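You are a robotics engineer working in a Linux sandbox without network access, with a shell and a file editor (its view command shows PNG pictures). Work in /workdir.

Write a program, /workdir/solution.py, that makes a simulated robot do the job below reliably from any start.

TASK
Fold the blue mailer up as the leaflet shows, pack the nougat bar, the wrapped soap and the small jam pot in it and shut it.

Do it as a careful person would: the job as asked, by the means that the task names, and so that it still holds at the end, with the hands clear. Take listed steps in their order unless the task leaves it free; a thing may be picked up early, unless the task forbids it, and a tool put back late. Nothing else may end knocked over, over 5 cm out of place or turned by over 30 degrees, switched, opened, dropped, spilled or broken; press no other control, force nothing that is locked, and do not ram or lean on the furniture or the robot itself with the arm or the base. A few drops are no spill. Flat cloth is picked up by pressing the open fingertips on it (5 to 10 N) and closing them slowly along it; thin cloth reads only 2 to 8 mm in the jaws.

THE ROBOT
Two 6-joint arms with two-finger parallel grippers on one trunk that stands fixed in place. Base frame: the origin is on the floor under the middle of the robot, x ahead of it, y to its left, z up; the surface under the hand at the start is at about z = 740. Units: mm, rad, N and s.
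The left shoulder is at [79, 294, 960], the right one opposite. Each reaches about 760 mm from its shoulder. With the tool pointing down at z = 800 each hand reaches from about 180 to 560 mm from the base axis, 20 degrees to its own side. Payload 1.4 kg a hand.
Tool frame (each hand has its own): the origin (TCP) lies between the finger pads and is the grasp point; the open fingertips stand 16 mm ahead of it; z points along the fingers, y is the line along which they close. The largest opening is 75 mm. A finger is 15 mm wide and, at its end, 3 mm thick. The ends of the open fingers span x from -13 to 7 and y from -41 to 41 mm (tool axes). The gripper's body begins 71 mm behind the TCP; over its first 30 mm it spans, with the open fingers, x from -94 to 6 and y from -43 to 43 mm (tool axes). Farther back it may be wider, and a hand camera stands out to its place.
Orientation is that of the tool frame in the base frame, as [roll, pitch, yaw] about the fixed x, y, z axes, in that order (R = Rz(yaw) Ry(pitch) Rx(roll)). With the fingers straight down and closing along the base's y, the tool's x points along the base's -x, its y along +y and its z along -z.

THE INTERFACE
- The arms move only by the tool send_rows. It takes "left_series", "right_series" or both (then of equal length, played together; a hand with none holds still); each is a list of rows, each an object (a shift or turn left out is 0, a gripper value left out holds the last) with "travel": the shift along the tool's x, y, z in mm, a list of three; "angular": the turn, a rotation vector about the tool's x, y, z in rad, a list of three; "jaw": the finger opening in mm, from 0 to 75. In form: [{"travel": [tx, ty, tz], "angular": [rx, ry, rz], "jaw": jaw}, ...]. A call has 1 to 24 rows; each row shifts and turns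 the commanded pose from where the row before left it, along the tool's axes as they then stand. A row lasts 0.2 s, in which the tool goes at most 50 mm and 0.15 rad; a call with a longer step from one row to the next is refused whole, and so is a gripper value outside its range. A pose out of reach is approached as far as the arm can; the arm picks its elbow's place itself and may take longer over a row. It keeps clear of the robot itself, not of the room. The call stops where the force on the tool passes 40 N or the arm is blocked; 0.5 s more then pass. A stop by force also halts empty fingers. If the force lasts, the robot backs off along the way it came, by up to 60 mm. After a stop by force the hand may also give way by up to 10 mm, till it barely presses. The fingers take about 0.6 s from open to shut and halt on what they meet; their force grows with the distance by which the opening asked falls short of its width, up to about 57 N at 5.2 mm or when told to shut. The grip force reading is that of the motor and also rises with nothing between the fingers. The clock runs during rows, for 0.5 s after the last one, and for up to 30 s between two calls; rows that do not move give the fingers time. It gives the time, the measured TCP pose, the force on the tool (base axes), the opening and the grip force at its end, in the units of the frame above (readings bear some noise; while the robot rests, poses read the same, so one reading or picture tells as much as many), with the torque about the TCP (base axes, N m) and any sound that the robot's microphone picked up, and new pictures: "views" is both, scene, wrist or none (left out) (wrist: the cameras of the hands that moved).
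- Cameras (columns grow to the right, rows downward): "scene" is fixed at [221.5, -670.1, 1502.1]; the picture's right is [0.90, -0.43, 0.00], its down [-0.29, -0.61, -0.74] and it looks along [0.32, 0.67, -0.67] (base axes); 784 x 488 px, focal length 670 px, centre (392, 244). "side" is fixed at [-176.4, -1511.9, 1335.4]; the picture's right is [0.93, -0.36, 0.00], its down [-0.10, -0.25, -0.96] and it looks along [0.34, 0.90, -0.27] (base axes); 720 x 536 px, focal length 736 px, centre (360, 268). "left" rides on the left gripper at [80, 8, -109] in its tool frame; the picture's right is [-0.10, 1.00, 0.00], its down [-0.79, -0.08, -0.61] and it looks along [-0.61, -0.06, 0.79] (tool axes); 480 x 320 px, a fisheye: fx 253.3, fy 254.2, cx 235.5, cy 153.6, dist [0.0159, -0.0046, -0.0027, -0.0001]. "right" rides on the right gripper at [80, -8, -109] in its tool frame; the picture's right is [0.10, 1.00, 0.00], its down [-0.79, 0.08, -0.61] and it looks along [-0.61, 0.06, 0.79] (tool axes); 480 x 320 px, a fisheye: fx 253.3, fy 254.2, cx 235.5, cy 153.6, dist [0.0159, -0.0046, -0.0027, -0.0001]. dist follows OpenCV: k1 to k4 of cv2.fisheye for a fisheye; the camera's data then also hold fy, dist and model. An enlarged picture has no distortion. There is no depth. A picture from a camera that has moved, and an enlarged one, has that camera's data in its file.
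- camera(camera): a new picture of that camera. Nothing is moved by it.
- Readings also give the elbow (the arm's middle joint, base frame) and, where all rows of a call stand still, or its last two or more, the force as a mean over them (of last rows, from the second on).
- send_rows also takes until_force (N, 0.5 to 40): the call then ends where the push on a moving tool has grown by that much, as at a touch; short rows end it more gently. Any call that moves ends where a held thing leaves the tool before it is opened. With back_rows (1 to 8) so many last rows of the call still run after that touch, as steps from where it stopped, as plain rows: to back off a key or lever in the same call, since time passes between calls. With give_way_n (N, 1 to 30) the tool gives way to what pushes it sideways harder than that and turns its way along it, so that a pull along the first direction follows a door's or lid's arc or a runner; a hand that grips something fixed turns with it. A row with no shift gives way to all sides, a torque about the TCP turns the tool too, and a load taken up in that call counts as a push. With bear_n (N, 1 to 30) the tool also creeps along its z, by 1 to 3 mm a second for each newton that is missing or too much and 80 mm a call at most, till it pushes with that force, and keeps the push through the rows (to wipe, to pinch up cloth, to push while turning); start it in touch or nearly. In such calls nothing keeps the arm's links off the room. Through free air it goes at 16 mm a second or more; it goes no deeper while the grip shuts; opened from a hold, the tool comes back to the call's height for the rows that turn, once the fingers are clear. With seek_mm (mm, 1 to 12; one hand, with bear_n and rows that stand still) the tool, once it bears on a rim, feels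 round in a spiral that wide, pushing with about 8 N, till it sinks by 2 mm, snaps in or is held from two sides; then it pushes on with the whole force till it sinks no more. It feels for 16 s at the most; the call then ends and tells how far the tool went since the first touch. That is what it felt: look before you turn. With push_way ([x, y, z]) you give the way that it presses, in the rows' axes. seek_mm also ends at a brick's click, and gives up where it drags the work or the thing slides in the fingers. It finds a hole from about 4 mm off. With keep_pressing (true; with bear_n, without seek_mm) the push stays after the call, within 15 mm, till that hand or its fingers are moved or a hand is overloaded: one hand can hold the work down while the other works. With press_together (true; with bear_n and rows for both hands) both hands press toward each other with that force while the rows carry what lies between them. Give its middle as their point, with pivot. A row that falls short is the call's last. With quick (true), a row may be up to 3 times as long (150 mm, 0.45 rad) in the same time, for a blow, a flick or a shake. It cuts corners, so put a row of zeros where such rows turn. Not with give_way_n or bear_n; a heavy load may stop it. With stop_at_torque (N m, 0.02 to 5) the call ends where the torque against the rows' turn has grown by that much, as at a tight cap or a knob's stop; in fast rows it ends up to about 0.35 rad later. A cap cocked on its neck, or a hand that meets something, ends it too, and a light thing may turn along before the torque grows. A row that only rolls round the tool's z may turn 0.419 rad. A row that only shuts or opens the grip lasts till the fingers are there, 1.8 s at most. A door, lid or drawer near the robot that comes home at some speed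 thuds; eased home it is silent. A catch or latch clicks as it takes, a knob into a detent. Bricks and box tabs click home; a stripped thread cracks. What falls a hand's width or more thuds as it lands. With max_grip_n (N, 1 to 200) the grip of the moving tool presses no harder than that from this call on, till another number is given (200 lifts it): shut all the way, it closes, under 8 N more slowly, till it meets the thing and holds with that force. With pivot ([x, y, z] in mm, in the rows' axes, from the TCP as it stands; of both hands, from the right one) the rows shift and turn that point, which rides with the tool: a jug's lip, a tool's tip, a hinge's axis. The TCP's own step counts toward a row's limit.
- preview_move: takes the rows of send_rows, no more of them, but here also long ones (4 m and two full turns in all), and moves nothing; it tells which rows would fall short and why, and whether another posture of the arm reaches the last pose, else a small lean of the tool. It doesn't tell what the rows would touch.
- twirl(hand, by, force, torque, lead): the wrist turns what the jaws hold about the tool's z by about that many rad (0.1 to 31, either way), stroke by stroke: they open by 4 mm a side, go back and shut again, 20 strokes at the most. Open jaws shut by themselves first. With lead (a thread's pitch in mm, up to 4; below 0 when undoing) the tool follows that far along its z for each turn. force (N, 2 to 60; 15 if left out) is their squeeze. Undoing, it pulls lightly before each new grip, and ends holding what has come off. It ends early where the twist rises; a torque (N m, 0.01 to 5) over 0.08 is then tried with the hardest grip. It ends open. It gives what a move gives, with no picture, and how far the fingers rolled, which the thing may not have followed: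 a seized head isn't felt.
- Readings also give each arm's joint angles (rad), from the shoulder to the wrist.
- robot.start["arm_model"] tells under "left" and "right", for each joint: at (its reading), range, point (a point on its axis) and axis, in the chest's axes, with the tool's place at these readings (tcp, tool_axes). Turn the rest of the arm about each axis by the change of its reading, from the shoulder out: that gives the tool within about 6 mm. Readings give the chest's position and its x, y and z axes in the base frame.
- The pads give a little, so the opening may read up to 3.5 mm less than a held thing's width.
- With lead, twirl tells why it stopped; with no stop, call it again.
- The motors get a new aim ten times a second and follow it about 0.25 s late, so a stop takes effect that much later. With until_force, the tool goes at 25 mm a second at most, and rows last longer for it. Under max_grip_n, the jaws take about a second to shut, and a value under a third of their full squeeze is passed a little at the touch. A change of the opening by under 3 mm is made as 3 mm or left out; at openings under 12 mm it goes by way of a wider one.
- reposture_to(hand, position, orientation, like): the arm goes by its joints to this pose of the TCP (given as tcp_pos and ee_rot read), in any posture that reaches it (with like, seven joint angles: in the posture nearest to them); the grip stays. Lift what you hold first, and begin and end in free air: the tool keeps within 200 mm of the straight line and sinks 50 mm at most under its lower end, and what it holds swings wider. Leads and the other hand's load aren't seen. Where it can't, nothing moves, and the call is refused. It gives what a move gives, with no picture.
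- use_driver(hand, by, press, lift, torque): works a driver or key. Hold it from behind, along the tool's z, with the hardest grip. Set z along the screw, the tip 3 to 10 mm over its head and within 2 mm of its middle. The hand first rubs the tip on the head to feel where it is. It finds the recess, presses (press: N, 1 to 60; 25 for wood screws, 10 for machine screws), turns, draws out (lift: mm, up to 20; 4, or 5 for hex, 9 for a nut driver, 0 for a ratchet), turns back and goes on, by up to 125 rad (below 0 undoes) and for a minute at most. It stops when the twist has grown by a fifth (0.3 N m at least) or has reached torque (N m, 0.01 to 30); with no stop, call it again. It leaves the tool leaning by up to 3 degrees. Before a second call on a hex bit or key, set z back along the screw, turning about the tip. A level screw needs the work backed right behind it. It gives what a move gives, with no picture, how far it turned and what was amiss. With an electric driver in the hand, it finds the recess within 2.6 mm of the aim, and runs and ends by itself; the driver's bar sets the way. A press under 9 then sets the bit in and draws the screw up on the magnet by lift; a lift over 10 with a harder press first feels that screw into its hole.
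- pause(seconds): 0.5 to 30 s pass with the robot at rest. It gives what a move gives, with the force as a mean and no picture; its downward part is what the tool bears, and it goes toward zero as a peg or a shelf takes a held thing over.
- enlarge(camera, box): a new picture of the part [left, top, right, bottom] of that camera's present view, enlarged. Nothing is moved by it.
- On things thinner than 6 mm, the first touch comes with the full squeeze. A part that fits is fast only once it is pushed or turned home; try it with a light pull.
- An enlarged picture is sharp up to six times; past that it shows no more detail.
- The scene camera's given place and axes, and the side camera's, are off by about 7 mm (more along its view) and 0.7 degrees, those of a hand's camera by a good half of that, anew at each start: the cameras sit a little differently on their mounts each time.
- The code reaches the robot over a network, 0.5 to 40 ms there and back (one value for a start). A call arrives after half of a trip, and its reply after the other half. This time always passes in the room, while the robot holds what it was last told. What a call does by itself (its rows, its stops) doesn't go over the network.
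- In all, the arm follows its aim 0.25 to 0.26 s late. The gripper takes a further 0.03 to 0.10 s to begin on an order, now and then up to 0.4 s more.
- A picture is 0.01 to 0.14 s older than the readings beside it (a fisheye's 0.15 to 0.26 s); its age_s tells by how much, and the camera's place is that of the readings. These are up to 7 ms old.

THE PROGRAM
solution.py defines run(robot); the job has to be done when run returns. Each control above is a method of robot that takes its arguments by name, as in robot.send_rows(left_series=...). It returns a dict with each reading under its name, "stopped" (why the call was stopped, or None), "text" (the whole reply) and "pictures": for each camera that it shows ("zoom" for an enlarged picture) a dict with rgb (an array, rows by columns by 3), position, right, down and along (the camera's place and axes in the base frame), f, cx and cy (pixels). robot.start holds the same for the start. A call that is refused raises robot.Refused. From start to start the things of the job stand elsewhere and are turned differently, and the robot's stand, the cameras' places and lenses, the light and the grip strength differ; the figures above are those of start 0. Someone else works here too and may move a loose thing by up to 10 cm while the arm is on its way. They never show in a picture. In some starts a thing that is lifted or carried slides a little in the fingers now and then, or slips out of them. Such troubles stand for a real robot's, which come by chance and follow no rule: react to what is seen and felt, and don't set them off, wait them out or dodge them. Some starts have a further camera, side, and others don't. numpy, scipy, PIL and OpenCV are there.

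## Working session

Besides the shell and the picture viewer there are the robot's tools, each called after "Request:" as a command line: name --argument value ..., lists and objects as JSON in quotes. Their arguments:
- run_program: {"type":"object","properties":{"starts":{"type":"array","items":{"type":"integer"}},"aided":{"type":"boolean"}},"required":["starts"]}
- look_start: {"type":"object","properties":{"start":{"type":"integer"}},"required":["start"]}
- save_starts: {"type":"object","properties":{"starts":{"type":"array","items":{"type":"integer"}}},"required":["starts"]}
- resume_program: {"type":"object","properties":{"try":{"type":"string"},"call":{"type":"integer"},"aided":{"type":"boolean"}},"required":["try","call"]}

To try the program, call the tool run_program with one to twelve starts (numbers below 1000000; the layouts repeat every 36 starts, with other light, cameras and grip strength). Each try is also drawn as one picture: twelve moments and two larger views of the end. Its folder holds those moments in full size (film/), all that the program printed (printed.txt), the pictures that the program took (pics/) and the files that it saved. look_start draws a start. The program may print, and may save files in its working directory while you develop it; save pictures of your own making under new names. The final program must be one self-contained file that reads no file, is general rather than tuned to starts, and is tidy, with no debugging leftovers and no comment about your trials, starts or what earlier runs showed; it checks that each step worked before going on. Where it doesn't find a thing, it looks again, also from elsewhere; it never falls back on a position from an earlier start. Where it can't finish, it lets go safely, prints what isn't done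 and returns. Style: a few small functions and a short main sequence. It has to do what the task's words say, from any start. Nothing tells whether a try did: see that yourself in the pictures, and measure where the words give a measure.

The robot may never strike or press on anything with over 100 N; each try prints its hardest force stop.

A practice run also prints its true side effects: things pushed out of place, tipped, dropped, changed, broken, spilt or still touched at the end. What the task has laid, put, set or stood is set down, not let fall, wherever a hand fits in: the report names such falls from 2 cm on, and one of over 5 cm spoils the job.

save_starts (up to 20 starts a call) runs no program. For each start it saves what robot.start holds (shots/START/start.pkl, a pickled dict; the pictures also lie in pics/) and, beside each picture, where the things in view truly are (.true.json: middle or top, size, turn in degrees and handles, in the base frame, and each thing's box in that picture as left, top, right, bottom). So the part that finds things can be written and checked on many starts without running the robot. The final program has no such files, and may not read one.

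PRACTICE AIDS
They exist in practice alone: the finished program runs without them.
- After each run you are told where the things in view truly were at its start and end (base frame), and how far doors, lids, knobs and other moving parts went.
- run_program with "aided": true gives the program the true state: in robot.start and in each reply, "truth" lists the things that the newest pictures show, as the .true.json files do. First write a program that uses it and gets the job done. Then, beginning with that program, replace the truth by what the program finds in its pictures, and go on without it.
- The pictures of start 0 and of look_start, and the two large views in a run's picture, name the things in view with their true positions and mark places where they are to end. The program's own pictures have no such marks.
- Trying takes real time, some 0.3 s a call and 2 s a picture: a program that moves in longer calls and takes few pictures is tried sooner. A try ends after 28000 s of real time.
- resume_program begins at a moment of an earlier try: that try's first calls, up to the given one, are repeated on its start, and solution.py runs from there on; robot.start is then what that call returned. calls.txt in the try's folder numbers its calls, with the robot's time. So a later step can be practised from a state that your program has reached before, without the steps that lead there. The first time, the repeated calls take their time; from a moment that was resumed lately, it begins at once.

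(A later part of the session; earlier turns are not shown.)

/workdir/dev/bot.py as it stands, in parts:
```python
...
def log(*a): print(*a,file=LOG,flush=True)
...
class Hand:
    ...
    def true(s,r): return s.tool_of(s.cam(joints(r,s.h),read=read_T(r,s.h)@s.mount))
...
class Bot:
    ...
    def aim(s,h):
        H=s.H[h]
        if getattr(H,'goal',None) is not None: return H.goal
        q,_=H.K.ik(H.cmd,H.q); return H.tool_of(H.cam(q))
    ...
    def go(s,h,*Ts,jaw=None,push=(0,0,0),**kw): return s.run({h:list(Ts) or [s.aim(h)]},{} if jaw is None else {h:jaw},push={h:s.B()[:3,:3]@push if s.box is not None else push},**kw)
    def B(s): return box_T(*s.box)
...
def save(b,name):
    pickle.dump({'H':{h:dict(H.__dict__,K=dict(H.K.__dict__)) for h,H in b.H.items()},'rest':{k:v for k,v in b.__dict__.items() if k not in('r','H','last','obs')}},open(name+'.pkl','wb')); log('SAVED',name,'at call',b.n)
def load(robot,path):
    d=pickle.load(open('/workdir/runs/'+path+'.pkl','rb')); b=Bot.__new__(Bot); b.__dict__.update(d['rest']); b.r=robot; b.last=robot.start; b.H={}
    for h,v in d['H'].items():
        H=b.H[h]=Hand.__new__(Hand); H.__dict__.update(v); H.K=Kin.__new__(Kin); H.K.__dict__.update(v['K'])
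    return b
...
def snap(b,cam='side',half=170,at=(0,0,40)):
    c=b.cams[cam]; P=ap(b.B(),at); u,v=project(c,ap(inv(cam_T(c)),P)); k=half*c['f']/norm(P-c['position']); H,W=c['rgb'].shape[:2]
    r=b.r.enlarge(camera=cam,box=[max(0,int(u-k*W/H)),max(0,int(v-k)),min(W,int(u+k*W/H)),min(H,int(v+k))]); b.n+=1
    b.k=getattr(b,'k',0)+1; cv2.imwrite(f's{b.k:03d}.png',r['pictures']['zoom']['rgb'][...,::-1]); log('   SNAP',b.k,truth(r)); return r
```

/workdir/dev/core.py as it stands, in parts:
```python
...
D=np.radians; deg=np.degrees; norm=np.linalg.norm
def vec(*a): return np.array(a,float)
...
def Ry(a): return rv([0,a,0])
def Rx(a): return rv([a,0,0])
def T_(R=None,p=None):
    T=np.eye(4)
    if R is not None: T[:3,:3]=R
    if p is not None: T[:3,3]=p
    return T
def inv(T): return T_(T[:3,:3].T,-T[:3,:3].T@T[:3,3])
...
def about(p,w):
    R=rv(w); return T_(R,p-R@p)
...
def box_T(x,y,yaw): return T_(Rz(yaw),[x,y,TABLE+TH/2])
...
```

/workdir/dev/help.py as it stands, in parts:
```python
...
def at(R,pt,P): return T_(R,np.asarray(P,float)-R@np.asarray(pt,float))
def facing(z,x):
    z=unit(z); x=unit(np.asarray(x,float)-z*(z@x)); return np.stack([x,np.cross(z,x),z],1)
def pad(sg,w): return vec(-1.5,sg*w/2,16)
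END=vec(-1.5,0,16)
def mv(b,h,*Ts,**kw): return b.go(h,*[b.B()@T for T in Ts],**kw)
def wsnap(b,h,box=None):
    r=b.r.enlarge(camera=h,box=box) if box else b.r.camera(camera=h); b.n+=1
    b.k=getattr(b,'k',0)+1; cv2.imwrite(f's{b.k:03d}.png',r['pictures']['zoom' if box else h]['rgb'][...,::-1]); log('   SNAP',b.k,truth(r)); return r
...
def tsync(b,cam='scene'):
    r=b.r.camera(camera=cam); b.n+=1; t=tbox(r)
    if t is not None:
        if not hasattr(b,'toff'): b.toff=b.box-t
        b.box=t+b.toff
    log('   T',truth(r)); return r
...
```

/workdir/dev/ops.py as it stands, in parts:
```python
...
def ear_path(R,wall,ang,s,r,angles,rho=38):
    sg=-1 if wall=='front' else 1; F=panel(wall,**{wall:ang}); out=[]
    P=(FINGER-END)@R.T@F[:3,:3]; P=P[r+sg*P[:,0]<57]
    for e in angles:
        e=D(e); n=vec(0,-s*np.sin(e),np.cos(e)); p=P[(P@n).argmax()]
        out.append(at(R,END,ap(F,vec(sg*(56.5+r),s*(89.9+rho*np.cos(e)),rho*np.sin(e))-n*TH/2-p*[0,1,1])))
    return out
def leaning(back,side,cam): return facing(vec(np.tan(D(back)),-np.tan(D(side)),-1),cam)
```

```bash
cd /workdir; cat dev/core.py dev/bot.py dev/help.py dev/ops.py dev/mk.sh dev/lg.sh
```

```text
import numpy as np, cv2, pickle, json
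from scipy.spatial.transform import Rotation as Rot
np.set_printoptions(precision=1,suppress=True,linewidth=200)
D=np.radians; deg=np.degrees; norm=np.linalg.norm
def vec(*a): return np.array(a,float)
def unit(v): v=np.asarray(v,float); return v/norm(v)
def rv(v): return cv2.Rodrigues(np.asarray(v,float))[0]
def logm(R): return Rot.from_matrix(R).as_rotvec()
def Rz(a): return rv([0,0,a])
def Ry(a): return rv([0,a,0])
def Rx(a): return rv([a,0,0])
def T_(R=None,p=None):
    T=np.eye(4)
    if R is not None: T[:3,:3]=R
    if p is not None: T[:3,3]=p
    return T
def inv(T): return T_(T[:3,:3].T,-T[:3,:3].T@T[:3,3])
def ap(T,P): return np.asarray(P,float)@T[:3,:3].T+T[:3,3]
def about(p,w):
    R=rv(w); return T_(R,p-R@p)
DOWN=np.diag([-1.,1,-1])
TABLE=740.; TH=2.5
# name: parent, hinge point, hinge axis, outline (flat, mailer frame; z=0 is the mid-plane)
def _panels():
    P={'base':(None,None,None,[(-56.5,-93.3),(56.5,-93.3),(56.5,93.3),(-56.5,93.3)]),
       'front':('base',(-56.5,0),(0,1),[(-56.5,-91),(-56.5,91),(-117.7,91),(-117.7,10),(-111,8),(-107.5,0),(-111,-8),(-117.7,-10),(-117.7,-91)]),
       'back':('base',(56.5,0),(0,-1),[(56.5,-91),(117.7,-91),(117.7,91),(56.5,91)]),
       'lid':('back',(117.7,0),(0,-1),[(117.7,-82),(227.5,-82),(227.5,82),(117.7,82)]),
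       'tuck':('lid',(227.5,0),(0,-1),[(227.5,-78),(262,-78),(270,-76),(277,-71),(281,-64),(282.5,-57),(282.5,57),(281,64),(277,71),(270,76),(262,78),(227.5,78)])}
    for n,s in(('L',1),('R',-1)):
        m=lambda pts:[(u,s*v) for u,v in pts]
        ear=[(60.3,89.9),(115.3,89.9),(113.5,118),(100,143.3),(64,143.3),(60.3,139.5)]
        P['fear'+n]=('front',(0,s*89.9),(s,0),m([(-u,v) for u,v in ear]))
        P['bear'+n]=('back',(0,s*89.9),(s,0),m(ear))
        P['outer'+n]=('base',(0,s*93.3),(s,0),m([(-56.5,93.3),(56.5,93.3),(58,98),(58,154.3),(-58,154.3),(-58,98)]))
        P['top'+n]=('outer'+n,(0,s*154.3),(s,0),m([(-54,154.3),(54,154.3),(54,161.1),(-54,161.1)]))
        P['inner'+n]=('top'+n,(0,s*161.1),(s,0),m([(-54,161.1),(54,161.1),(51,221.3),(-51,221.3)]))
        P['wing'+n]=('lid',(0,s*82),(s,0),m([(121,82),(221,82),(202.5,135),(167,135),(147,122.5),(132,108.5),(124,96)]))
    return P
PANELS=_panels()
def frames(ang):
    F={'base':np.eye(4)}
    for n,(par,p,a,_) in PANELS.items():
        if par: F[n]=F[par]@about(vec(*p,0),vec(*a,0)*D(ang.get(n,0)))
    return F
def box_T(x,y,yaw): return T_(Rz(yaw),[x,y,TABLE+TH/2])
def cam_T(c): return T_(np.stack([c['right'],c['down'],c['along']],1),c['position'])
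def project(c,Pc):
    x,y,z=Pc[...,0],Pc[...,1],Pc[...,2]
    if c.get('model')=='fisheye':
        r=np.maximum(np.hypot(x,y),1e-9); t=np.arctan2(r,z); k=c['dist']; t2=t*t
        s=t*(1+t2*(k[0]+t2*(k[1]+t2*(k[2]+t2*k[3]))))/r
    else: s=1/np.maximum(z,1e-3)
    return np.stack([c['cx']+c['f']*x*s,c['cy']+c.get('fy',c['f'])*y*s],-1)
def sample(im,uv):
    uv=np.asarray(uv,'f4')-.5
    return cv2.remap(im,uv[...,0],uv[...,1],cv2.INTER_LINEAR,borderMode=cv2.BORDER_REPLICATE)
def inside(poly,P):
    poly=np.asarray(poly,float); a=poly; b=np.roll(poly,-1,0); x=P[:,0,None]; y=P[:,1,None]
    c=((a[:,1]>y)!=(b[:,1]>y))&(x<(b[:,0]-a[:,0])*(y-a[:,1])/(b[:,1]-a[:,1]+1e-12)+a[:,0])
    return c.sum(1)%2==1
def outline(step=5):
    out=[]
    for n,(_,_,_,poly) in PANELS.items():
        poly=np.array(poly,float)
        for a,b in zip(poly,np.roll(poly,-1,0)):
            L=norm(b-a); k=int(L//step)
            if k<1: continue
            t=(b-a)/L; nn=vec(t[1],-t[0]); P=a+(b-a)*((np.arange(k)+.5)/k)[:,None]
            if inside(poly,P[:1]+nn*.3)[0]: nn=-nn
            free=np.ones(k,bool)
            for m,(_,_,_,q) in PANELS.items():
                for dd in(1,6): free&=~inside(q,P+nn*dd)
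            out+=[(n,*p,*nn) for p in P[free]]
    return [o[0] for o in out],np.array([o[1:3] for o in out]),np.array([o[3:] for o in out])
class Kin:
    def __init__(s,start,h):
        m=start['arm_model'][h]; i=[0,1,3,4,5,6]; o=np.array(start['chest position'])
        s.q0=np.array(m['at'])[i]; s.lim=np.array(m['range'])[i]; s.pt=np.array(m['point'])[i]+o
        s.ax=np.array([unit(a) for a in np.array(m['axis'])[i]])
        s.T0=T_(Rot.from_matrix(np.array(m['tool_axes']).T).as_matrix(),np.array(m['tcp'])+o)
    def fk(s,q,full=False):
        T=np.eye(4); P=[];A=[]
        for i in range(6):
            P.append(ap(T,s.pt[i])); A.append(T[:3,:3]@s.ax[i]); T=T@about(s.pt[i],s.ax[i]*(q[i]-s.q0[i]))
        T=T@s.T0
        return (T,np.array(P),np.array(A)) if full else T
    def ik(s,T,q):
        q=np.array(q,float)
        for _ in range(40):
            F,P,A=s.fk(q,True); e=np.r_[T[:3,3]-F[:3,3],200*logm(T[:3,:3]@F[:3,:3].T)]
            if norm(e)<.05: break
            J=np.vstack([np.cross(A,F[:3,3]-P).T,200*A.T])
            dq=np.linalg.solve(J.T@J+25*np.eye(6),J.T@e)
            q=np.clip(q+dq*min(1,.5/max(abs(dq).max(),1e-9)),s.lim[:,0],s.lim[:,1])
        return q,norm(e)
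def joints(r,h): return np.array(r[h+'_joint angles'])[[0,1,3,4,5,6]]
def read_T(r,h): return T_(Rot.from_euler('xyz',r[h+'_ee_rot']).as_matrix(),r[h+'_tcp_pos'])
LOG=open('log.txt','w')
def log(*a): print(*a,file=LOG,flush=True)
GIVE=1/np.array([200,280,240,20,14,10.])+D(np.array([0,.06,0,.46,.3,0]))
REC=[]
SAG=D(np.array([0,.06,0,.46,.3,0])); 
CAL_SD=np.r_[200*D(np.array([.5,.7,.7,3,2,4])),[200*D(.3)]*3,[6]*3,[200*D(.4)]*3,[10]*3]
TIP=vec(5,1.5,13.6)
class Hand:
    def __init__(s,start,h):
        s.h=h; s.side=1 if h=='left' else -1; s.K=Kin(start,h); s.cmd=read_T(start,h); s.q=joints(start,h); s.jaw=75
        s.mount=inv(s.cmd)@cam_T(start['pictures'][h]); s.x=np.zeros(18); s.shift=np.zeros(3)
    def sag(s,q):
        T,P,A=s.K.fk(q,True); g=ap(T,[-44,0,-100])*.7+P[5]*.35+P[4]*.45
        return SAG*np.array([np.cross(g-1.5*P[i],[0,0,-9.81e-3])@A[i] for i in range(6)])
    def cam(s,q,x=None,read=None,sag=None):
        x=s.x if x is None else x
        T=s.K.fk(q+x[:6]/200+(s.sag(q) if sag is None else sag))
        T=T@s.mount if read is None else T@inv(s.K.fk(q))@read
        return about(s.K.pt[0],x[12:15]/200)@T_(None,x[15:])@nudge(T,x[6:12])
    def tool_of(s,C): return C@inv(s.mount)@T_(None,s.shift)
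    def true(s,r): return s.tool_of(s.cam(joints(r,s.h),read=read_T(r,s.h)@s.mount))
    def loaded(s,C,q,f):
        if not f.any(): return C
        T,P,A=s.K.fk(q,True); tau=np.cross(A,ap(T,[0,0,16])-P)@f/1000
        return s.K.fk(q+tau*GIVE)@inv(T)@C
    def solve(s,T,q):
        C=T
        for _ in range(3):
            q,e=s.K.ik(C,q); C=T@inv(s.tool_of(s.cam(q)))@s.K.fk(q)
        return C,q,e
def tip_shift(c,T,jaw):
    f=smooth(c,1.); b=blueness(f); found=[]
    P=np.array([[TIP[0],sg*(jaw/2+TIP[1]),TIP[2]] for sg in(-1,1)])
    for u,v in project(c,ap(inv(T),P)).astype(int):
        x0,y0=max(0,u-55),max(0,v-55); w=b[y0:v+75,x0:u+55]
        m=cv2.morphologyEx((w<.55*np.median(w[:12])).astype('u1'),cv2.MORPH_OPEN,np.ones((3,3),'u1'))
        lab=cv2.connectedComponents(m)[1]; ids=lab[-1][lab[-1]>0]
        if not len(ids): return None
        ys,xs=np.nonzero(lab==np.bincount(ids).argmax()); top=ys.min()
        found.append([x0+xs[ys<top+5].mean()+.5,y0+top])
    res=lambda x:(project(c,ap(inv(T),P+x))-found).ravel()
    x,_=gn(res,np.zeros(3)); log('  tips',x,res(x))
    return x if abs(res(x)).max()<3 and norm(x)<14 else None
class Bot:
    def __init__(s,robot):
        s.r=robot; s.last=robot.start; s.H={h:Hand(robot.start,h) for h in('left','right')}; s.obs=[]; s.box=None; s.n=0; s.cams=robot.start['pictures']
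    def pose(s,h): return s.H[h].true(s.last)
    def aim(s,h):
        H=s.H[h]
        if getattr(H,'goal',None) is not None: return H.goal
        q,_=H.K.ik(H.cmd,H.q); return H.tool_of(H.cam(q))
    def run(s,paths,jaw={},step=40,turn=.13,push={},**kw):
        """paths: hand -> list of true poses (same length); played together"""
        cur={h:s.aim(h) for h in paths}; seq={h:[] for h in paths}
        for k in range(len(next(iter(paths.values())))):
            n=1
            for h in paths:
                E=inv(cur[h])@paths[h][k]; n=max(n,int(np.ceil(max(norm(E[:3,3])/step,norm(logm(E[:3,:3]))/turn))))
            for h in paths:
                A,B=cur[h],paths[h][k]; w=logm(A[:3,:3].T@B[:3,:3])
                seq[h]+=[T_(A[:3,:3]@rv(w*i/n),A[:3,3]+(B-A)[:3,3]*i/n) for i in range(1,n+1)]; cur[h]=B
        N=len(seq[h]); F0={h:getattr(s.H[h],'push',np.zeros(3)) for h in paths}
        for h in paths: s.H[h].push=np.array(push.get(h,np.zeros(3)),float)
        for i in range(0,N,24):
            args={}
            for h in paths:
                H=s.H[h]; rows=[]
                for j,T in enumerate(seq[h][i:i+24]):
                    C,H.q,e=H.solve(T,H.q); f=F0[h]+(H.push-F0[h])*min(1,(i+j+1)/min(N,3)); C=H.loaded(C,H.q,f); E=inv(H.cmd)@C; H.cmd=C; H.goal=T
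                    if e>2: log('  unreachable',h,T[:3,3],round(e,1),H.q)
                    rows.append({'travel':E[:3,3].tolist(),'angular':logm(E[:3,:3]).tolist(),**({'jaw':float(jaw[h])} if h in jaw else {})})
                args[h+'_series']=rows
            s.last=s.r.send_rows(**args,**(kw if i+24>=N else {k:v for k,v in kw.items() if k!='views'})); s.n+=1
            extra=[l for l in s.last['text'].split('\n') if not any(k in l for k in('clock','tcp_pos','ee_rot','_force','mean force','_torque','grip_width','joint angles','elbow','allow a turn','chest'))]
            if extra: log('   TEXT',extra)
            if s.last['stopped'] or 'out of reach' in s.last['text']:
                for h in paths: s.H[h].cmd=read_T(s.last,h); s.H[h].q=joints(s.last,h); s.H[h].goal=None; s.H[h].push=np.zeros(3)
                break
        for h in paths:
            if h in jaw: s.H[h].jaw=jaw[h]
            REC.append((h,s.H[h].K.ik(s.H[h].cmd,s.H[h].q)[0],joints(s.last,h),s.last[h+'_contact_force'],s.last[h+'_wrist_torque'],s.last['stopped'])); pickle.dump(REC,open('rec.pkl','wb'))
            M=s.pose(h); B=inv(s.B()) if s.box is not None else np.eye(4)
            log(s.n,h[0],s.last['clock'],'to',ap(B@cur[h],[0,0,16])+[0,0,TH/2],'err',B[:3,:3]@(M-cur[h])[:3,3],'F',B[:3,:3]@s.last[h+'_contact_force'],'w',s.last[h+'_grip_width'],s.last['stopped'] or '',s.last.get('sound',''),'|',truth(s.last) if h==list(paths)[-1] else '')
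        return s.last
    def go(s,h,*Ts,jaw=None,push=(0,0,0),**kw): return s.run({h:list(Ts) or [s.aim(h)]},{} if jaw is None else {h:jaw},push={h:s.B()[:3,:3]@push if s.box is not None else push},**kw)
    def B(s): return box_T(*s.box)
    def cam(s,h,r): return s.H[h].cam(joints(r,h),read=cam_T(r['pictures'][h]))
    def observe_flat(s,h,r):
        c=r['pictures'][h]; T=s.cam(h,r); box=s.box
        if sum(o[0]==h for o in s.obs)<2: box=find_blank([(c,T)],s.box[2]+D(np.arange(-10,10.1,2)),s.box)[1:]
        fit=fit_flat(c,inv(box_T(*box))@T)
        if fit is None: log('no fit',h); return False
        q=joints(r,h); cov=np.linalg.inv(fit[1])*.4+np.diag([.6]*3+[.7]*3)**2
        s.obs.append((h,q,cam_T(c),s.H[h].sag(q),fit[0],np.linalg.cholesky(np.linalg.inv(cov)).T))
        def res(X,raw=False):
            out=[]; Bi=inv(box_T(X[0],X[1],X[2]/200))
            for h,q,rd,sg,M,W in s.obs:
                E=inv(M)@Bi@s.H[h].cam(q,X[3:21] if h=='left' else X[21:],rd,sg); e=np.r_[200*logm(E[:3,:3]),E[:3,3]]; out+=list(e if raw else W@e)
            return np.array(out) if raw else np.r_[out,X[3:]/np.tile(CAL_SD,2)]
        X=np.r_[s.box[:2],s.box[2]*200,s.H['left'].x,s.H['right'].x]; e0=res(X,True)[-6:]
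        X,_=gn(res,X,2); s.box=vec(X[0],X[1],X[2]/200); s.H['left'].x=X[3:21]; s.H['right'].x=X[21:]
        log('  cal',h,'pre',e0,'post',res(X,True)[-6:],'box',s.box[:2],round(deg(s.box[2]),2)); return True
def tool_R(az,lean=0,side=0,roll=0): return Rz(az)@Ry(-D(lean))@Rx(D(side))@Rz(D(roll))@DOWN
def calibrate(b):
    st=b.r.start; sc,*box=find_blank([(c,cam_T(c)) for c in st['pictures'].values()],D(np.arange(-70,71,3))); b.box=np.array(box); log('blank',sc,box)
    for h in('left','right'): b.observe_flat(h,st)
    for h,o in(('right','left'),('left','right')):
        H=b.H[h]; b.go(o,T_(DOWN,[270,-H.side*330,960])); c=ap(b.B(),[30,0,0]); d=c[:2]-H.K.pt[0][:2]; az=np.arctan2(d[1],d[0])
        for lean,side,roll,z in((10,0,0,170),(10,20,70,120),(35,0,60,130),(40,-15,-10,90),(30,10,-70,130),(0,-20,-70,110),(0,0,0,70)):
            for extra in range(0,60,5):
                R=tool_R(az,lean+extra,side,roll); T=T_(R,c+[0,0,z]-R@[0,0,1]*[1,1,0]*z)
                if H.K.ik(T,H.q)[1]<1: break
            b.go(h,T); r=b.go(h,views='wrist'); b.observe_flat(h,r)
        z=b.r.enlarge(camera=h,box=[150,90,330,170])['pictures']['zoom']; b.n+=1
        H.shift=tip_shift(z,inv(read_T(r,h))@cam_T(z),r[h+'_grip_width'])
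        b.go(h,T_(DOWN,[290,H.side*250,950]))
def save(b,name):
    pickle.dump({'H':{h:dict(H.__dict__,K=dict(H.K.__dict__)) for h,H in b.H.items()},'rest':{k:v for k,v in b.__dict__.items() if k not in('r','H','last','obs')}},open(name+'.pkl','wb')); log('SAVED',name,'at call',b.n)
def load(robot,path):
    d=pickle.load(open('/workdir/runs/'+path+'.pkl','rb')); b=Bot.__new__(Bot); b.__dict__.update(d['rest']); b.r=robot; b.last=robot.start; b.H={}
    for h,v in d['H'].items():
        H=b.H[h]=Hand.__new__(Hand); H.__dict__.update(v); H.K=Kin.__new__(Kin); H.K.__dict__.update(v['K'])
    return b
def truth(r):
    sh=lambda n:''.join(w[0] for w in n.split()[2:])
    return ' '.join(f"{sh(t['name'])}={t['now']:.0f}" for t in r.get('truth',[]) if 'now' in t and abs(t['now'])>.5)+' '+' '.join(f"{t['name'][:6]}{t['centre']} yaw{t['yaw']} tilt{t['tilt']}" for t in r.get('truth',[]) if t['name']=='blue mailer')
def snap(b,cam='side',half=170,at=(0,0,40)):
    c=b.cams[cam]; P=ap(b.B(),at); u,v=project(c,ap(inv(cam_T(c)),P)); k=half*c['f']/norm(P-c['position']); H,W=c['rgb'].shape[:2]
    r=b.r.enlarge(camera=cam,box=[max(0,int(u-k*W/H)),max(0,int(v-k)),min(W,int(u+k*W/H)),min(H,int(v+k))]); b.n+=1
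    b.k=getattr(b,'k',0)+1; cv2.imwrite(f's{b.k:03d}.png',r['pictures']['zoom']['rgb'][...,::-1]); log('   SNAP',b.k,truth(r)); return r
U,V,Z=np.eye(3)
def at(R,pt,P): return T_(R,np.asarray(P,float)-R@np.asarray(pt,float))
def facing(z,x):
    z=unit(z); x=unit(np.asarray(x,float)-z*(z@x)); return np.stack([x,np.cross(z,x),z],1)
def pad(sg,w): return vec(-1.5,sg*w/2,16)
END=vec(-1.5,0,16)
def mv(b,h,*Ts,**kw): return b.go(h,*[b.B()@T for T in Ts],**kw)
def wsnap(b,h,box=None):
    r=b.r.enlarge(camera=h,box=box) if box else b.r.camera(camera=h); b.n+=1
    b.k=getattr(b,'k',0)+1; cv2.imwrite(f's{b.k:03d}.png',r['pictures']['zoom' if box else h]['rgb'][...,::-1]); log('   SNAP',b.k,truth(r)); return r
def ang(r,name):
    for t in r.get('truth',[]):
        if t['name']=='blue mailer '+name: return t['now']
def tbox(r):
    t=[t for t in r.get('truth',[]) if t['name']=='blue mailer']
    return vec(*t[0]['centre'][:2],D(t[0]['yaw']+90)) if t else None
def tsync(b,cam='scene'):
    r=b.r.camera(camera=cam); b.n+=1; t=tbox(r)
    if t is not None:
        if not hasattr(b,'toff'): b.toff=b.box-t
        b.box=t+b.toff
    log('   T',truth(r)); return r
def panel(name,**a): return frames(a)[name]
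def tcentre(r,name='blue mailer'):
    return next((vec(*t['centre']) for t in r.get('truth',[]) if t['name']==name),None)
def keep(b,name):
    """dev: both wrist pictures with poses and truth, for offline work"""
    out={}
    for h in b.H:
        r=wsnap(b,h); r={**b.last,**r}; out[h]=(r['pictures'][h],b.cam(h,r),b.pose(h),r.get('truth'))
    pickle.dump(out,open(name+'.pics.pkl','wb'))
def toggle(b,h,v,amax):
    R=lambda a:Ry(D(a))@facing(-Z,-V); p=vec(-47,v,TH/2); P=-25*Z
    mv(b,h,at(R(-2),pad(-1,72),p+28*Z),at(R(-2),pad(-1,72),p+4*Z),jaw=72)
    mv(b,h,at(R(-2),pad(-1,72),p),step=2,push=P)
    w=mv(b,h,*[at(R(-2),pad(-1,72),p+U*k) for k in(.2,.4,.6)],jaw=0,max_grip_n=10,push=P)[h+'_grip_width']; p=p-U*(72-w)/2
    mv(b,h,*[at(R(a),pad(-1,w),p) for a in np.linspace(0,amax,8)[1:]],push=P)
    b.go(h,jaw=75,push=P,max_grip_n=200); mv(b,h,at(R(5),pad(-1,w),p+40*Z))
def wall_grip(r,v,gam=0): return at(Rz(D(gam))@facing(U,-V),END,(-56.5-r,v,0))
def fork(b,h,v,rest,lean=20):
    R=Ry(-D(lean))@facing(-Z,-V); edge=lambda a:ap(panel('front',front=a),[-117.7,v,-TH/2])
    d=(edge(rest)[2]+TH/2-2)/np.cos(D(lean)); pose=lambda a,w:at(R,pad(1,w)-d*Z,edge(a)); w=lambda a:d*np.tan(D(90-lean-a))+TH
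    w0=w(rest)+8
    mv(b,h,T_(None,[-7,0,30])@pose(rest,w0),T_(None,[-7,0,1])@pose(rest,w0),jaw=w0); mv(b,h,pose(rest,w0-4),step=4)
    mv(b,h,*[pose(a,w(a)) for a in np.linspace(rest,rest+3,5)],jaw=0,max_grip_n=12,push=-5*Z)
    mv(b,h,*[pose(a,w(a)) for a in np.linspace(rest+3,rest+13,5)[1:]],push=-5*Z)
    mv(b,h,*[pose(a,w(a)) for a in np.linspace(rest+13,90-lean,9)[1:]],jaw=0,max_grip_n=200,push=-6*Z)
    mv(b,h,panel('front',front=88)@wall_grip(63-d,v),push=-4*Z)
    mv(b,h,*[panel('front',front=88)@wall_grip(r,v) for r in np.linspace(62-d,24,7)],jaw=9)
    mv(b,h,panel('front',front=88)@wall_grip(24.2,v),jaw=0)
FINGER=np.array([(x,sg*t,z) for z,t,xs in((16,3,(5,-8)),(5,4.5,(6,-17)),(-5,6,(6.5,-25)),(-15,7.5,(7,-34)),(-25,9,(8,-45)),(-37,13,(9,-60))) for x in xs for sg in(1,-1)],float)
def ear_path(R,wall,ang,s,r,angles,rho=38):
    sg=-1 if wall=='front' else 1; F=panel(wall,**{wall:ang}); out=[]
    P=(FINGER-END)@R.T@F[:3,:3]; P=P[r+sg*P[:,0]<57]
    for e in angles:
        e=D(e); n=vec(0,-s*np.sin(e),np.cos(e)); p=P[(P@n).argmax()]
        out.append(at(R,END,ap(F,vec(sg*(56.5+r),s*(89.9+rho*np.cos(e)),rho*np.sin(e))-n*TH/2-p*[0,1,1])))
    return out
def leaning(back,side,cam): return facing(vec(np.tan(D(back)),-np.tan(D(side)),-1),cam)
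cd /workdir; cat dev/core.py dev/vis.py dev/bot.py dev/help.py dev/ops.py - > solution.py
cd /workdir; d=$(ls -dt runs/* | head -1); echo $d; cut -c1-${1:-170} $d/log.txt | tr -s ' ' | grep -vE "${2:-zzzz}"; python3 dev/sheet.py $d ${3:--} ${4:-4}
```

```bash
cd /workdir; cat dev/vis.py; ls runs/030_start1 runs/030_start1/film; cat dev/sheet.py; tail -30 runs/030_start1/log.txt | cut -c1-230
```

```text
OUT_N,OUT_P,OUT_D=outline()
def smooth(c,s=.6): return cv2.GaussianBlur(c['rgb'].astype('f4'),(0,0),s)
def blueness(f): return (f[...,2]-f[...,0])/(f.sum(-1)+30)
def gn(res,x,n=3):
    for _ in range(n):
        r=res(x); J=np.stack([(res(x+1e-2*d)-r)/1e-2 for d in np.eye(len(x))],1)
        x=x-np.linalg.lstsq(J,r,rcond=None)[0]
    return x,J.T@J
def top_view(c,T,x0,y0,w,h,px,z=TABLE+TH):
    x,y=np.meshgrid(x0+px*np.arange(w),y0+px*np.arange(h))
    Pc=ap(inv(T),np.stack([x,y,0*x+z],-1)); uv=project(c,Pc); H,W=c['rgb'].shape[:2]
    ok=(Pc[...,2]>.3*norm(Pc,axis=-1))&(uv[...,0]>1)&(uv[...,0]<W-1)&(uv[...,1]>1)&(uv[...,1]<H-1)
    return sample(smooth(c),uv),ok
def find_blank(views,yaws,near=None):
    px=5.; x0,y0=(-150,-850) if near is None else (near[0]-400,near[1]-400); w,h=(240,300) if near is None else (161,161)
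    ev=np.zeros((h,w),'f4')
    for c,T in views:
        f,ok=top_view(c,T,x0,y0,w,h,px); b=blueness(f); ev+=ok*((b>.1)*1.-(b<-.08))
    best=(-1e9,)
    for a in yaws:
        t=np.zeros((133,133),'u1')
        for _,_,_,poly in PANELS.values(): cv2.fillPoly(t,[np.round((np.array(poly)@Rz(a)[:2,:2].T/px+66)*16).astype('i4')],1,shift=4)
        t=2.*t-cv2.dilate(t,np.ones((9,9),'u1'))
        m=cv2.matchTemplate(ev,t.astype('f4'),cv2.TM_CCORR); j,i=np.unravel_index(m.argmax(),m.shape)
        best=max(best,(m[j,i]/(t>0).sum(),x0+px*(i+66),y0+px*(j+66),a))
    return best
def edge_search(c,f,uv,n,rng):
    H,W=f.shape[:2]; s=np.arange(-rng-3,rng+3.01,.5); U=uv[:,None]+n[:,None]*s[None,:,None]
    F=sample(f,U); b=blueness(F); ok=(U[...,0]>2)&(U[...,0]<W-2)&(U[...,1]>2)&(U[...,1]<H-2)
    g=np.where((b[:,:-12]>.08)&(b[:,12:]<-.05)&ok[:,:-12]&ok[:,12:],b[:,4:-8]-b[:,8:-4],0); k=g.argmax(1)
    d=F[...,2]-F[...,0]; seg=np.take_along_axis(d,k[:,None]+np.arange(13),1)
    fr=np.clip((seg-seg[:,-1:])/(seg[:,:1]-seg[:,-1:]+1e-6),0,1)
    return uv+n*(s[k]+.5*(fr.sum(1)-.5))[:,None],g.max(1)>.05
def nudge(T,x): return T@T_(rv(x[:3]/200),x[3:6])
def fit_flat(c,T,ranges=(16,10,6,4,3,3)):
    f=smooth(c); z=np.full((len(OUT_P),1),TH/2); P=np.c_[OUT_P,z]
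    for rng in ranges:
        pr=lambda Q,T=T:project(c,ap(inv(T),Q))
        uv=pr(P); n=(pr(np.c_[OUT_P+OUT_D[:,::-1]*[1,-1],z])-uv)[:,::-1]*[1,-1]; n/=norm(n,axis=1)[:,None]+1e-9
        n*=np.sign(((pr(np.c_[OUT_P+OUT_D,z])-uv)*n).sum(1))[:,None]
        tgt,g=edge_search(c,f,uv,n,rng)
        if g.sum()<40: return None
        err=lambda x:((pr(P[g],nudge(T,x))-tgt[g])*n[g]).sum(1)
        x=np.zeros(6)
        for _ in range(4):
            w=1/np.sqrt(1+(err(x)/max(.4,rng/6))**2); x,Hs=gn(lambda x:np.r_[w*err(x),x*.01],x,1)
        e=abs(err(x)); T=nudge(T,x)
    return (T,Hs) if np.median(e)<.5 else None
runs/030_start1:
calls.txt
ears.pkl
film
film.png
log.txt
pics
printed.txt
rec.pkl
s007.png
s008.png
s009.png
s010.png
solution.py

runs/030_start1/film:
00_108s.png
01_114s.png
02_124s.png
03_131s.png
04_138s.png
05_144s.png
06_144s.png
07_144s.png
08_149s.png
09_159s.png
10_168s.png
11_170s.png
import sys,glob,cv2,numpy as np
d=sys.argv[1]; d=d if '/' in d else sorted(glob.glob(f'runs/{d}*'))[0]
fs=sorted(glob.glob(d+'/s[0-9]*.png'))
if len(sys.argv)>2 and sys.argv[2]!='-': k=[int(a) for a in sys.argv[2].split(',')]; fs=[f for f in fs if int(f[-7:-4]) in k]
nc=int(sys.argv[3]) if len(sys.argv)>3 else 4; w=min(1440//nc,440); h=w*3//4; ims=[]
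for f in fs:
    im=cv2.imread(f); s=min(w/im.shape[1],h/im.shape[0]); im=cv2.resize(im,None,fx=s,fy=s,interpolation=cv2.INTER_AREA)
    t=np.zeros((h,w,3),'u1'); t[:im.shape[0],:im.shape[1]]=(255*(im[:h,:w]/255.)**.75); cv2.putText(t,str(int(f[-7:-4])),(4,20),0,.7,(0,255,255),2); ims.append(t)
while len(ims)%nc: ims.append(ims[0]*0)
cv2.imwrite('tmp/a.png',np.vstack([np.hstack(ims[i:i+nc]) for i in range(0,len(ims),nc)]))
101 l 161.5 to [-20.6 117.3 105.3] err [-0.8  0.  -3. ] F [-4.3  0.1 -3. ] w 0.0   | rfe=-3 fw=90 lfe=88 low=1 lwt=1 lbe=1 liw=1 rbe=-1 blue m[435.0, -182.0, 741.0] yaw-117.0 tilt0
  unreachable left [538.4 -73.8 852.7] 22.7 [ 0.6  1.5  0.   1.3  0.9 -1.4]
  unreachable left [569.8 -82.2 850.4] 12.4 [ 0.6  1.2  0.6  0.9  0.9 -1.4]
  unreachable left [601.2 -90.5 848. ] 27.6 [ 0.5  1.2  0.6  0.8  0.9 -1.5]
  unreachable left [ 595.  -102.4  818. ] 23.2 [ 0.6  1.3  0.6  0.8  0.9 -1.4]
  unreachable left [ 588.9 -114.2  788. ] 20.7 [ 0.6  1.3  0.6  0.7  1.  -1.4]
  unreachable left [ 582.8 -126.   758. ] 20.1 [ 0.6  1.4  0.6  0.6  1.  -1.4]
  unreachable left [ 573.6 -143.8  758. ] 21.7 [ 0.6  1.4  0.6  0.6  1.  -1.3]
   TEXT ["left hand out of reach, approached as far as the arm can: row 3 (row 3: the arm can't take that pose from this posture; short by 24.0 mm and 0.035 rad)"]
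102 l 163.0 to [109.4  85.9   6.5] err [-49.8  46.   96.8] F [-6.   0.9  0.4] w 0.0   | rfe=-3 fw=90 lbe=1 low=1 lwt=1 lfe=87 liw=1 rbe=-1 blue m[435.0, -182.0, 741.0] yaw-117.0 tilt0
  unreachable left [ 562.9 -119.5  791.6] 6.4 [ 0.6  1.6  0.   1.   1.  -1.4]
  unreachable left [ 569.1 -139.3  760. ] 19.3 [ 0.6  1.6  0.   0.9  1.  -1.3]
  unreachable left [ 578.2 -116.8  760.7] 10.1 [ 0.6  1.5  0.3  0.7  1.  -1.4]
  unreachable left [587.3 -94.3 761.5] 7.5 [ 0.6  1.7  0.   1.   0.9 -1.4]
  unreachable left [575.4 -90.2 765.5] 390.9 [ 0.6  2.1  0.   1.5  0.9 -1.4]
  unreachable left [569.1 -89.9 767.4] 383.0 [ 0.6  2.1  0.   1.5  0.9 -1.4]
  unreachable left [562.7 -90.7 769.1] 381.7 [ 0.6  2.1  0.   1.5  0.9 -1.4]
  unreachable left [556.5 -92.6 770.6] 381.1 [ 0.6  2.1  0.   1.5  1.  -1.4]
  unreachable left [550.7 -95.5 771.8] 381.1 [ 0.6  2.1  0.   1.5  1.  -1.4]
  unreachable left [545.5 -99.5 772.8] 381.8 [ 0.6  2.1  0.   1.5  1.  -1.4]
  unreachable left [ 540.9 -104.3  773.3] 383.2 [ 0.6  2.1  0.   1.5  1.  -1.4]
  unreachable left [ 537.2 -109.7  773.6] 385.1 [ 0.6  2.1  0.   1.5  1.  -1.4]
   TEXT ['left hand out of reach, approached as far as the arm can: row 2 (row 2: the arm is stretched; short by 10.0 mm and 0.0 rad)']
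103 l 164.4 to [61.5 99.4 22.1] err [ 9.4  9.2 14.1] F [-0.7  0.3 -0.7] w 0.0   | lbe=1 rfe=-3 fw=90 low=1 lwt=1 lfe=87 liw=1 bw=66 blue m[435.0, -182.0, 741.0] yaw-117.0 tilt0
104 l 166.7 to [45.6 50.6 27.2] err [7.2 0.8 7. ] F [ 8.9 -2.4 -2.2] w 0.0   | rfe=-3 fw=90 bw=64 lfe=87 low=1 l=-2 lwt=1 blue m[435.0, -182.0, 741.0] yaw-117.0 tilt0
105 l 167.7 to [57.9 47.9 23.2] err [6.  0.5 6.3] F [-9.8  1.7  1.1] w 0.0   | rfe=-3 bw=64 fw=90 l=-2 lfe=87 low=1 lwt=1 blue m[435.0, -182.0, 741.0] yaw-117.0 tilt0
   SNAP 9 rfe=-3 bw=64 fw=90 l=-2 lfe=87 low=1 lwt=1 blue m[435.0, -182.0, 741.0] yaw-117.0 tilt0
107 l 169.5 to [ 61.5 119.4  92.1] err [ 4.3 -0.6  6.3] F [-10.6   0.1  -0.9] w 0.0   | rfe=-3 fw=90 low=1 lfe=87 lwt=1 l=-2 rbe=-1 blue m[435.0, -182.0, 741.0] yaw-117.0 tilt0
   SNAP 10 rfe=-3 fw=90 low=1 lfe=87 lwt=1 l=-2 rbe=-1 blue m[435.0, -182.0, 741.0] yaw-117.0 tilt0
SAVED ears at call 108
```

View /workdir/start0/pics/000_scene.png

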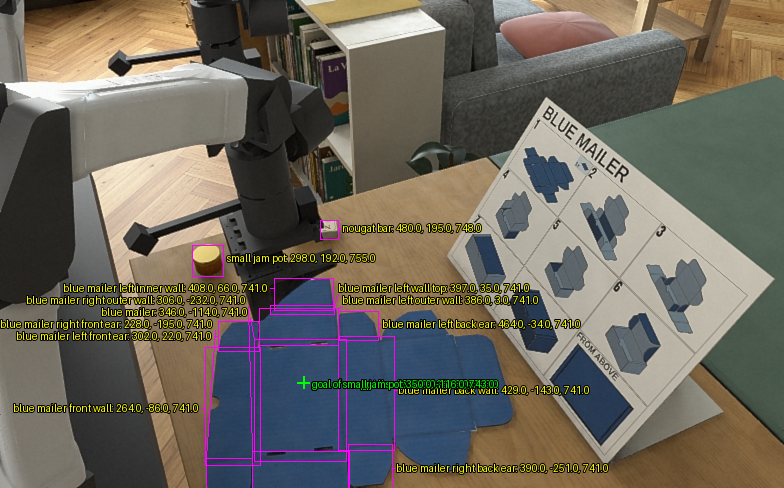

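```bash
cd /workdir; cat tmp/room.py | head -30; python3 - <<'E'
import json,glob
for s in (1,6):
    seen={}
    for f in glob.glob(f'shots/{s}/*.true.json')+glob.glob(f'shots/{s}/pics/*.true.json'):
        d=json.load(open(f))
        for t in (d if isinstance(d,list) else d.get('things',[])):
            seen[t['name']]=t
    for n,t in seen.items():
        if 'wall' not in n and 'ear' not in n: print(s,{k:v for k,v in t.items() if k!='box'})
E
```

```text
exec(open('dev/core.py').read()); exec(open('dev/help.py').read())
L=pickle.load(open('tmp/lay.pkl','rb')); SZ={'nougat bar':(85,30),'wrapped soap':(58,40),'small jam pot':(40,40)}
def pts(c,yaw,sz):
    return np.array([[a*sz[0]/2,b*sz[1]/2] for a in(-1,-.5,0,.5,1) for b in(-1,1)])@Rz(D(yaw))[:2,:2].T+c[:2]
def clear(s,x,y,yaw):
    P=np.vstack([pts(np.array(c),w,SZ[n]) for n,(c,w) in L[s][2].items()]); Q=(P-[x,y])@Rz(D(yaw))[:2,:2]
    return np.hypot(np.maximum(abs(Q[:,0])-58,0),np.maximum(abs(Q[:,1])-222,0)).min()
for yaw in(0,-20,-35,-50):
    ys=[next(y for y in range(0,-500,-5) if all(clear(s,425,yy,yaw)>18 for yy in range(y,-400,-10))) for s in L]; print(yaw,sorted(ys))
st=pickle.load(open('shots/6/start.pkl','rb')); K=Kin(st,'left')
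for x,y,yaw in((425,-280,-35),(425,-250,-35),(425,-200,-25),(425,-150,-20),(425,-280,-50)):
    B=box_T(x,y,D(yaw)); out=[]
    for lean in(20,25,30,35,40,45):
        T=B@at(Ry(-D(lean))@facing(-Z,-U),END,(0,70,20)); q,e=K.ik(T,vec(.8,1,1.2,.5,1.57,0)); out.append((lean,round(e),round(q[2],2)))
    print(x,y,yaw,out)
1 {'name': 'blue mailer', 'centre': [357.0, -116.0, 741.0], 'size': [186.0, 113.0, 3.0], 'yaw': -90.0, 'tilt': 0, 'foot_top_z': [740.0, 743.0]}
1 {'name': 'nougat bar', 'centre': [606.0, 113.0, 748.0], 'size': [85.0, 30.0, 17.0], 'yaw': 103.0, 'tilt': 0, 'foot_top_z': [740.0, 757.0]}
1 {'name': 'blue mailer inside', 'top': [361.0, -116.0, 743.0], 'size': [142.0, 86.0], 'yaw': -90.0}
1 {'name': 'wrapped soap', 'centre': [484.0, 109.0, 750.0], 'size': [58.0, 40.0, 20.0], 'yaw': -23.0, 'tilt': 0, 'foot_top_z': [740.0, 760.0]}
1 {'name': 'small jam pot', 'centre': [332.0, 160.0, 755.0], 'size': [45.0, 45.0, 30.0], 'yaw': -97.0, 'tilt': 0, 'foot_top_z': [740.0, 770.0]}
6 {'name': 'blue mailer', 'centre': [442.0, -148.0, 741.0], 'size': [186.0, 113.0, 3.0], 'yaw': -97.0, 'tilt': 0, 'foot_top_z': [740.0, 743.0]}
6 {'name': 'nougat bar', 'centre': [647.0, 109.0, 748.0], 'size': [85.0, 30.0, 17.0], 'yaw': 25.0, 'tilt': 0, 'foot_top_z': [740.0, 757.0]}
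6 {'name': 'blue mailer inside', 'top': [446.0, -148.0, 743.0], 'size': [142.0, 86.0], 'yaw': -97.0}
6 {'name': 'wrapped soap', 'centre': [545.0, 145.0, 750.0], 'size': [58.0, 40.0, 20.0], 'yaw': 156.0, 'tilt': 0, 'foot_top_z': [740.0, 760.0]}
6 {'name': 'small jam pot', 'centre': [462.0, 127.0, 755.0], 'size': [45.0, 45.0, 30.0], 'yaw': -52.0, 'tilt': 0, 'foot_top_z': [740.0, 770.0]}
```

```bash
cd /workdir; python3 - <<'E'
s=open('dev/bot.py').read()
s=s.replace("""cur={h:s.aim(h) for h in paths}; seq={h:[] for h in paths}
""","""cur={h:s.aim(h) for h in paths}; seq={h:[] for h in paths}; js={h:[] for h in jaw}
""")
s=s.replace("""for i in range(1,n+1)]; cur[h]=B
""","""for i in range(1,n+1)]; cur[h]=B
                if h in jaw: js[h]+=list(np.linspace(jaw[h][max(k-1,0)],jaw[h][k],n+1)[1:]) if np.ndim(jaw[h]) else [jaw[h]]*n
""")
s=s.replace("{'jaw':float(jaw[h])}","{'jaw':float(js[h][i+j])}").replace("s.H[h].jaw=jaw[h]","s.H[h].jaw=js[h][-1]")
open('dev/bot.py','w').write(s)
E
cat >> dev/ops.py <<'E'
def straddle(s,side,lean): return Rx(-s*D(side))@Ry(-D(lean))@facing(-Z,-U)
def caliper(s,fold,u,lean,rho=32,gap=0):
    f=D(fold); inner=vec(93.3-6.8*np.sin(f/2),61+6.8*np.cos(f/2))+rho*vec(-np.sin(f),np.cos(f))+TH/2*vec(np.cos(f),np.sin(f))
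    d=vec(94.6+gap,61-rho)-inner; c=inner+d/2
    return at(straddle(s,deg(np.arctan2(-d[1],d[0])),lean),END,(u,s*c[0],c[1])),norm(d)
E
sh dev/mk.sh <<'E'
def run(robot):
    b=load(robot,'030_start1/ears'); tsync(b)
    G=inv(b.B())@b.aim('right'); N=vec(375,-140,D(-8)); b.go('left',T_(None,[0,60,60])@b.aim('left'))
    b.go('right',*[box_T(*(b.box+(N-b.box)*k))@G for k in(.25,.5,.75,1)],step=20); b.box=N; tsync(b); log(b.box)
    b.G=inv(b.B())@b.aim('right'); mv(b,'right',b.G,push=-10*Z)
    R=leaning(15,40,V); P=ear_path(R,'back',66,1,22,[-25,0,20,40,60,80,100,120,135,150,160,168])
    mv(b,'left',T_(None,[0,40,60])@P[0],T_(None,[0,40,0])@P[0],P[0],jaw=0)
    mv(b,'left',*P[1:],step=15); snap(b)
    mv(b,'left',P[-3],P[-4],T_(None,[-10,0,70])@P[-4]); snap(b); snap(b,'scene'); tsync(b); save(b,'ears')
    s=1; u=-12; lean=15; R=straddle(s,45,lean); tip=lambda v,z,w=0,R=R:at(R,pad(-s,w),(u,s*v,z))
    roll=about(vec(0,-s*93,0),U*s*D(7))
    b.run({'left':[b.B()@tip(245,110),b.B()@tip(245,10)],'right':[b.B()@b.G,b.B()@roll@b.G]}); snap(b)
    mv(b,'left',tip(205,10)); mv(b,'right',b.G,push=-10*Z); snap(b)
    mv(b,'left',tip(198,35),tip(180,62),tip(150,85),step=20); snap(b)
    T,w=caliper(s,75,u,lean); R=T[:3,:3]
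    mv(b,'left',tip(120,86,w,R),tip(95,84,w,R),jaw=[w,w],step=15); snap(b)
    mv(b,'left',T,step=15); snap(b); save(b,'roll')
    for fs in((90,105,120),(135,150)):
        Ts,ws=zip(*[caliper(s,f,u,lean) for f in fs]); mv(b,'left',*Ts,jaw=ws); snap(b)
    snap(b,'scene'); wsnap(b,'right')
E
```

```text
(no output)
```

Request:
resume_program --try "030_start1" --call 108 --aided true

```text
start 1: the program crashed; ended at 185 s after 16 calls; force stops 0; side effects: gift mailer front is still touched; gift mailer left inner is still touched; picture: runs/031_start1/film.png
truly, at the start (base frame, mm): blue mailer middle [357.0, -116.0, 741.0], turned -90.0 degrees; nougat bar middle [606.0, 113.0, 748.0], turned 103.0 degrees; blue mailer inside top [361.0, -116.0, 743.0], turned -90.0 degrees; wrapped soap middle [484.0, 109.0, 750.0], turned -23.0 degrees; small jam pot middle [332.0, 160.0, 755.0], turned -97.0 degrees; blue mailer front wall middle [270.0, -116.0, 741.0], turned to 0.0 degrees (shut 90.0, open 0.0); blue mailer right front ear middle [271.0, -231.0, 741.0], turned to -0.0 degrees (shut 90.0, open 0.0); blue mailer right outer wall middle [356.0, -240.0, 741.0], turned to -0.0 degrees (shut 90.0, open 0.0); blue mailer left front ear middle [272.0, -1.0, 741.0], turned to -0.0 degrees (shut 90.0, open 0.0); blue mailer back wall middle [444.0, -117.0, 741.0], turned to -0.0 degrees (shut 90.0, open 0.0); blue mailer left outer wall middle [358.0, 8.0, 741.0], turned to -0.0 degrees (shut 90.0, open 0.0); blue mailer right wall top middle [356.0, -274.0, 741.0], turned to 0.0 degrees (shut 90.0, open 0.0); blue mailer right back ear middle [442.0, -232.0, 741.0], turned to 0.0 degrees (shut 90.0, open 0.0); blue mailer left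 wall top middle [358.0, 42.0, 741.0], turned to 0.0 degrees (shut 90.0, open 0.0); blue mailer right inner wall middle [356.0, -307.0, 741.0], turned to 0.0 degrees (shut 90.0, open 0.0); blue mailer left back ear middle [443.0, -2.0, 741.0], turned to 0.0 degrees (shut 90.0, open 0.0)
truly, at the end (base frame, mm): blue mailer middle [332.0, -160.0, 754.0], turned -100.0 degrees; nougat bar middle [606.0, 113.0, 748.0], turned 103.0 degrees; blue mailer inside top [336.0, -161.0, 755.0], turned -100.0 degrees; wrapped soap middle [482.0, 110.0, 750.0], turned -23.0 degrees; small jam pot middle [332.0, 160.0, 755.0], turned -97.0 degrees; blue mailer left inner wall middle [365.0, 27.0, 775.0], turned to 0.9 degrees (shut 90.0, open 0.0); blue mailer right front ear middle [254.0, -266.0, 772.0], turned to -3.3 degrees (shut 90.0, open 0.0); blue mailer left wall top middle [359.0, -6.0, 770.0], turned to 0.8 degrees (shut 90.0, open 0.0); blue mailer front wall middle [275.0, -153.0, 784.0], turned to 87.8 degrees (shut 90.0, open 0.0); blue mailer left outer wall middle [353.0, -39.0, 766.0], turned to 1.0 degrees (shut 90.0, open 0.0); blue mailer right outer wall middle [311.0, -282.0, 743.0], turned to 2.4 degrees (shut 90.0, open 0.0); blue mailer right wall top middle [305.0, -315.0, 741.0], turned to 3.1 degrees (shut 90.0, open 0.0); blue mailer left back ear middle [419.0, -62.0, 791.0], turned to -0.3 degrees (shut 90.0, open 0.0); blue mailer left front ear middle [315.0, -68.0, 792.0], turned to 87.2 degrees (shut 90.0, open 0.0); blue mailer right back ear middle [380.0, -287.0, 769.0], turned to -1.0 degrees (shut 90.0, open 0.0); blue mailer back wall middle [400.0, -175.0, 782.0], turned to 65.8 degrees (shut 90.0, open 0.0)
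truly, parts that move: blue mailer front wall turns from 90 (shut) to 0 (open) degrees: 0 at the start, 0 to 92.7 on the way, 87.8 at the end; blue mailer right front ear turns from 90 (shut) to 0 (open) degrees: -0 at the start, -3.3 to -0 on the way, -3.3 at the end; blue mailer right outer wall turns from 90 (shut) to 0 (open) degrees: -0 at the start, -0 to 2.4 on the way, 2.4 at the end; blue mailer left front ear turns from 90 (shut) to 0 (open) degrees: -0 at the start, -3.3 to 167.8 on the way, 87.2 at the end; blue mailer back wall turns from 90 (shut) to 0 (open) degrees: -0 at the start, -0 to 66.6 on the way, 65.8 at the end; blue mailer left outer wall turns from 90 (shut) to 0 (open) degrees: -0 at the start, -0 to 1 on the way, 1 at the end; blue mailer right wall top turns from 90 (shut) to 0 (open) degrees: 0 at the start, 0 to 3.6 on the way, 3.1 at the end; blue mailer right back ear turns from 90 (shut) to 0 (open) degrees: 0 at the start, -1.4 to 0 on the way, -1 at the end
Traceback (most recent call last):
  File "solution.py", line 354, in run
    mv(b,'left',tip(205,10)); mv(b,'right',b.G,push=-10*Z); snap(b)
                              ~~^^^^^^^^^^^^^^^^^^^^^^^^^^
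  File "solution.py", line 284, in mv
    def mv(b,h,*Ts,**kw): return b.go(h,*[b.B()@T for T in Ts],**kw)
                                 ~~~~^^^^^^^^^^^^^^^^^^^^^^^^^^^^^^^
  File "solution.py", line 232, in go
    def go(s,h,*Ts,jaw=None,push=(0,0,0),**kw): return s.run({h:list(Ts) or [s.aim(h)]},{} if jaw is None else {h:jaw},push={h:s.B()[:3,:3]@push if s.box is not None else push},**kw)
                                                       ~~~~~^^^^^^^^^^^^^^^^^^^^^^^^^^^^^^^^^^^^^^^^^^^^^^^^^^^^^^^^^^^^^^^^^^^^^^^^^^^^^^^^^^^^^^^^^^^^^^^^^^^^^^^^^^^^^^^^^^^^^^^^^^
  File "solution.py", line 220, in run
    s.last=s.r.send_rows(**args,**(kw if i+24>=N else {k:v for k,v in kw.items() if k!='views'})); s.n+=1
           ~~~~~~~~~~~~~^^^^^^^^^^^^^^^^^^^^^^^^^^^^^^^^^^^^^^^^^^^^^^^^^^^^^^^^^^^^^^^^^^^^^^^^^
Refused: row 1 steps farther than a row can; nothing moved
```

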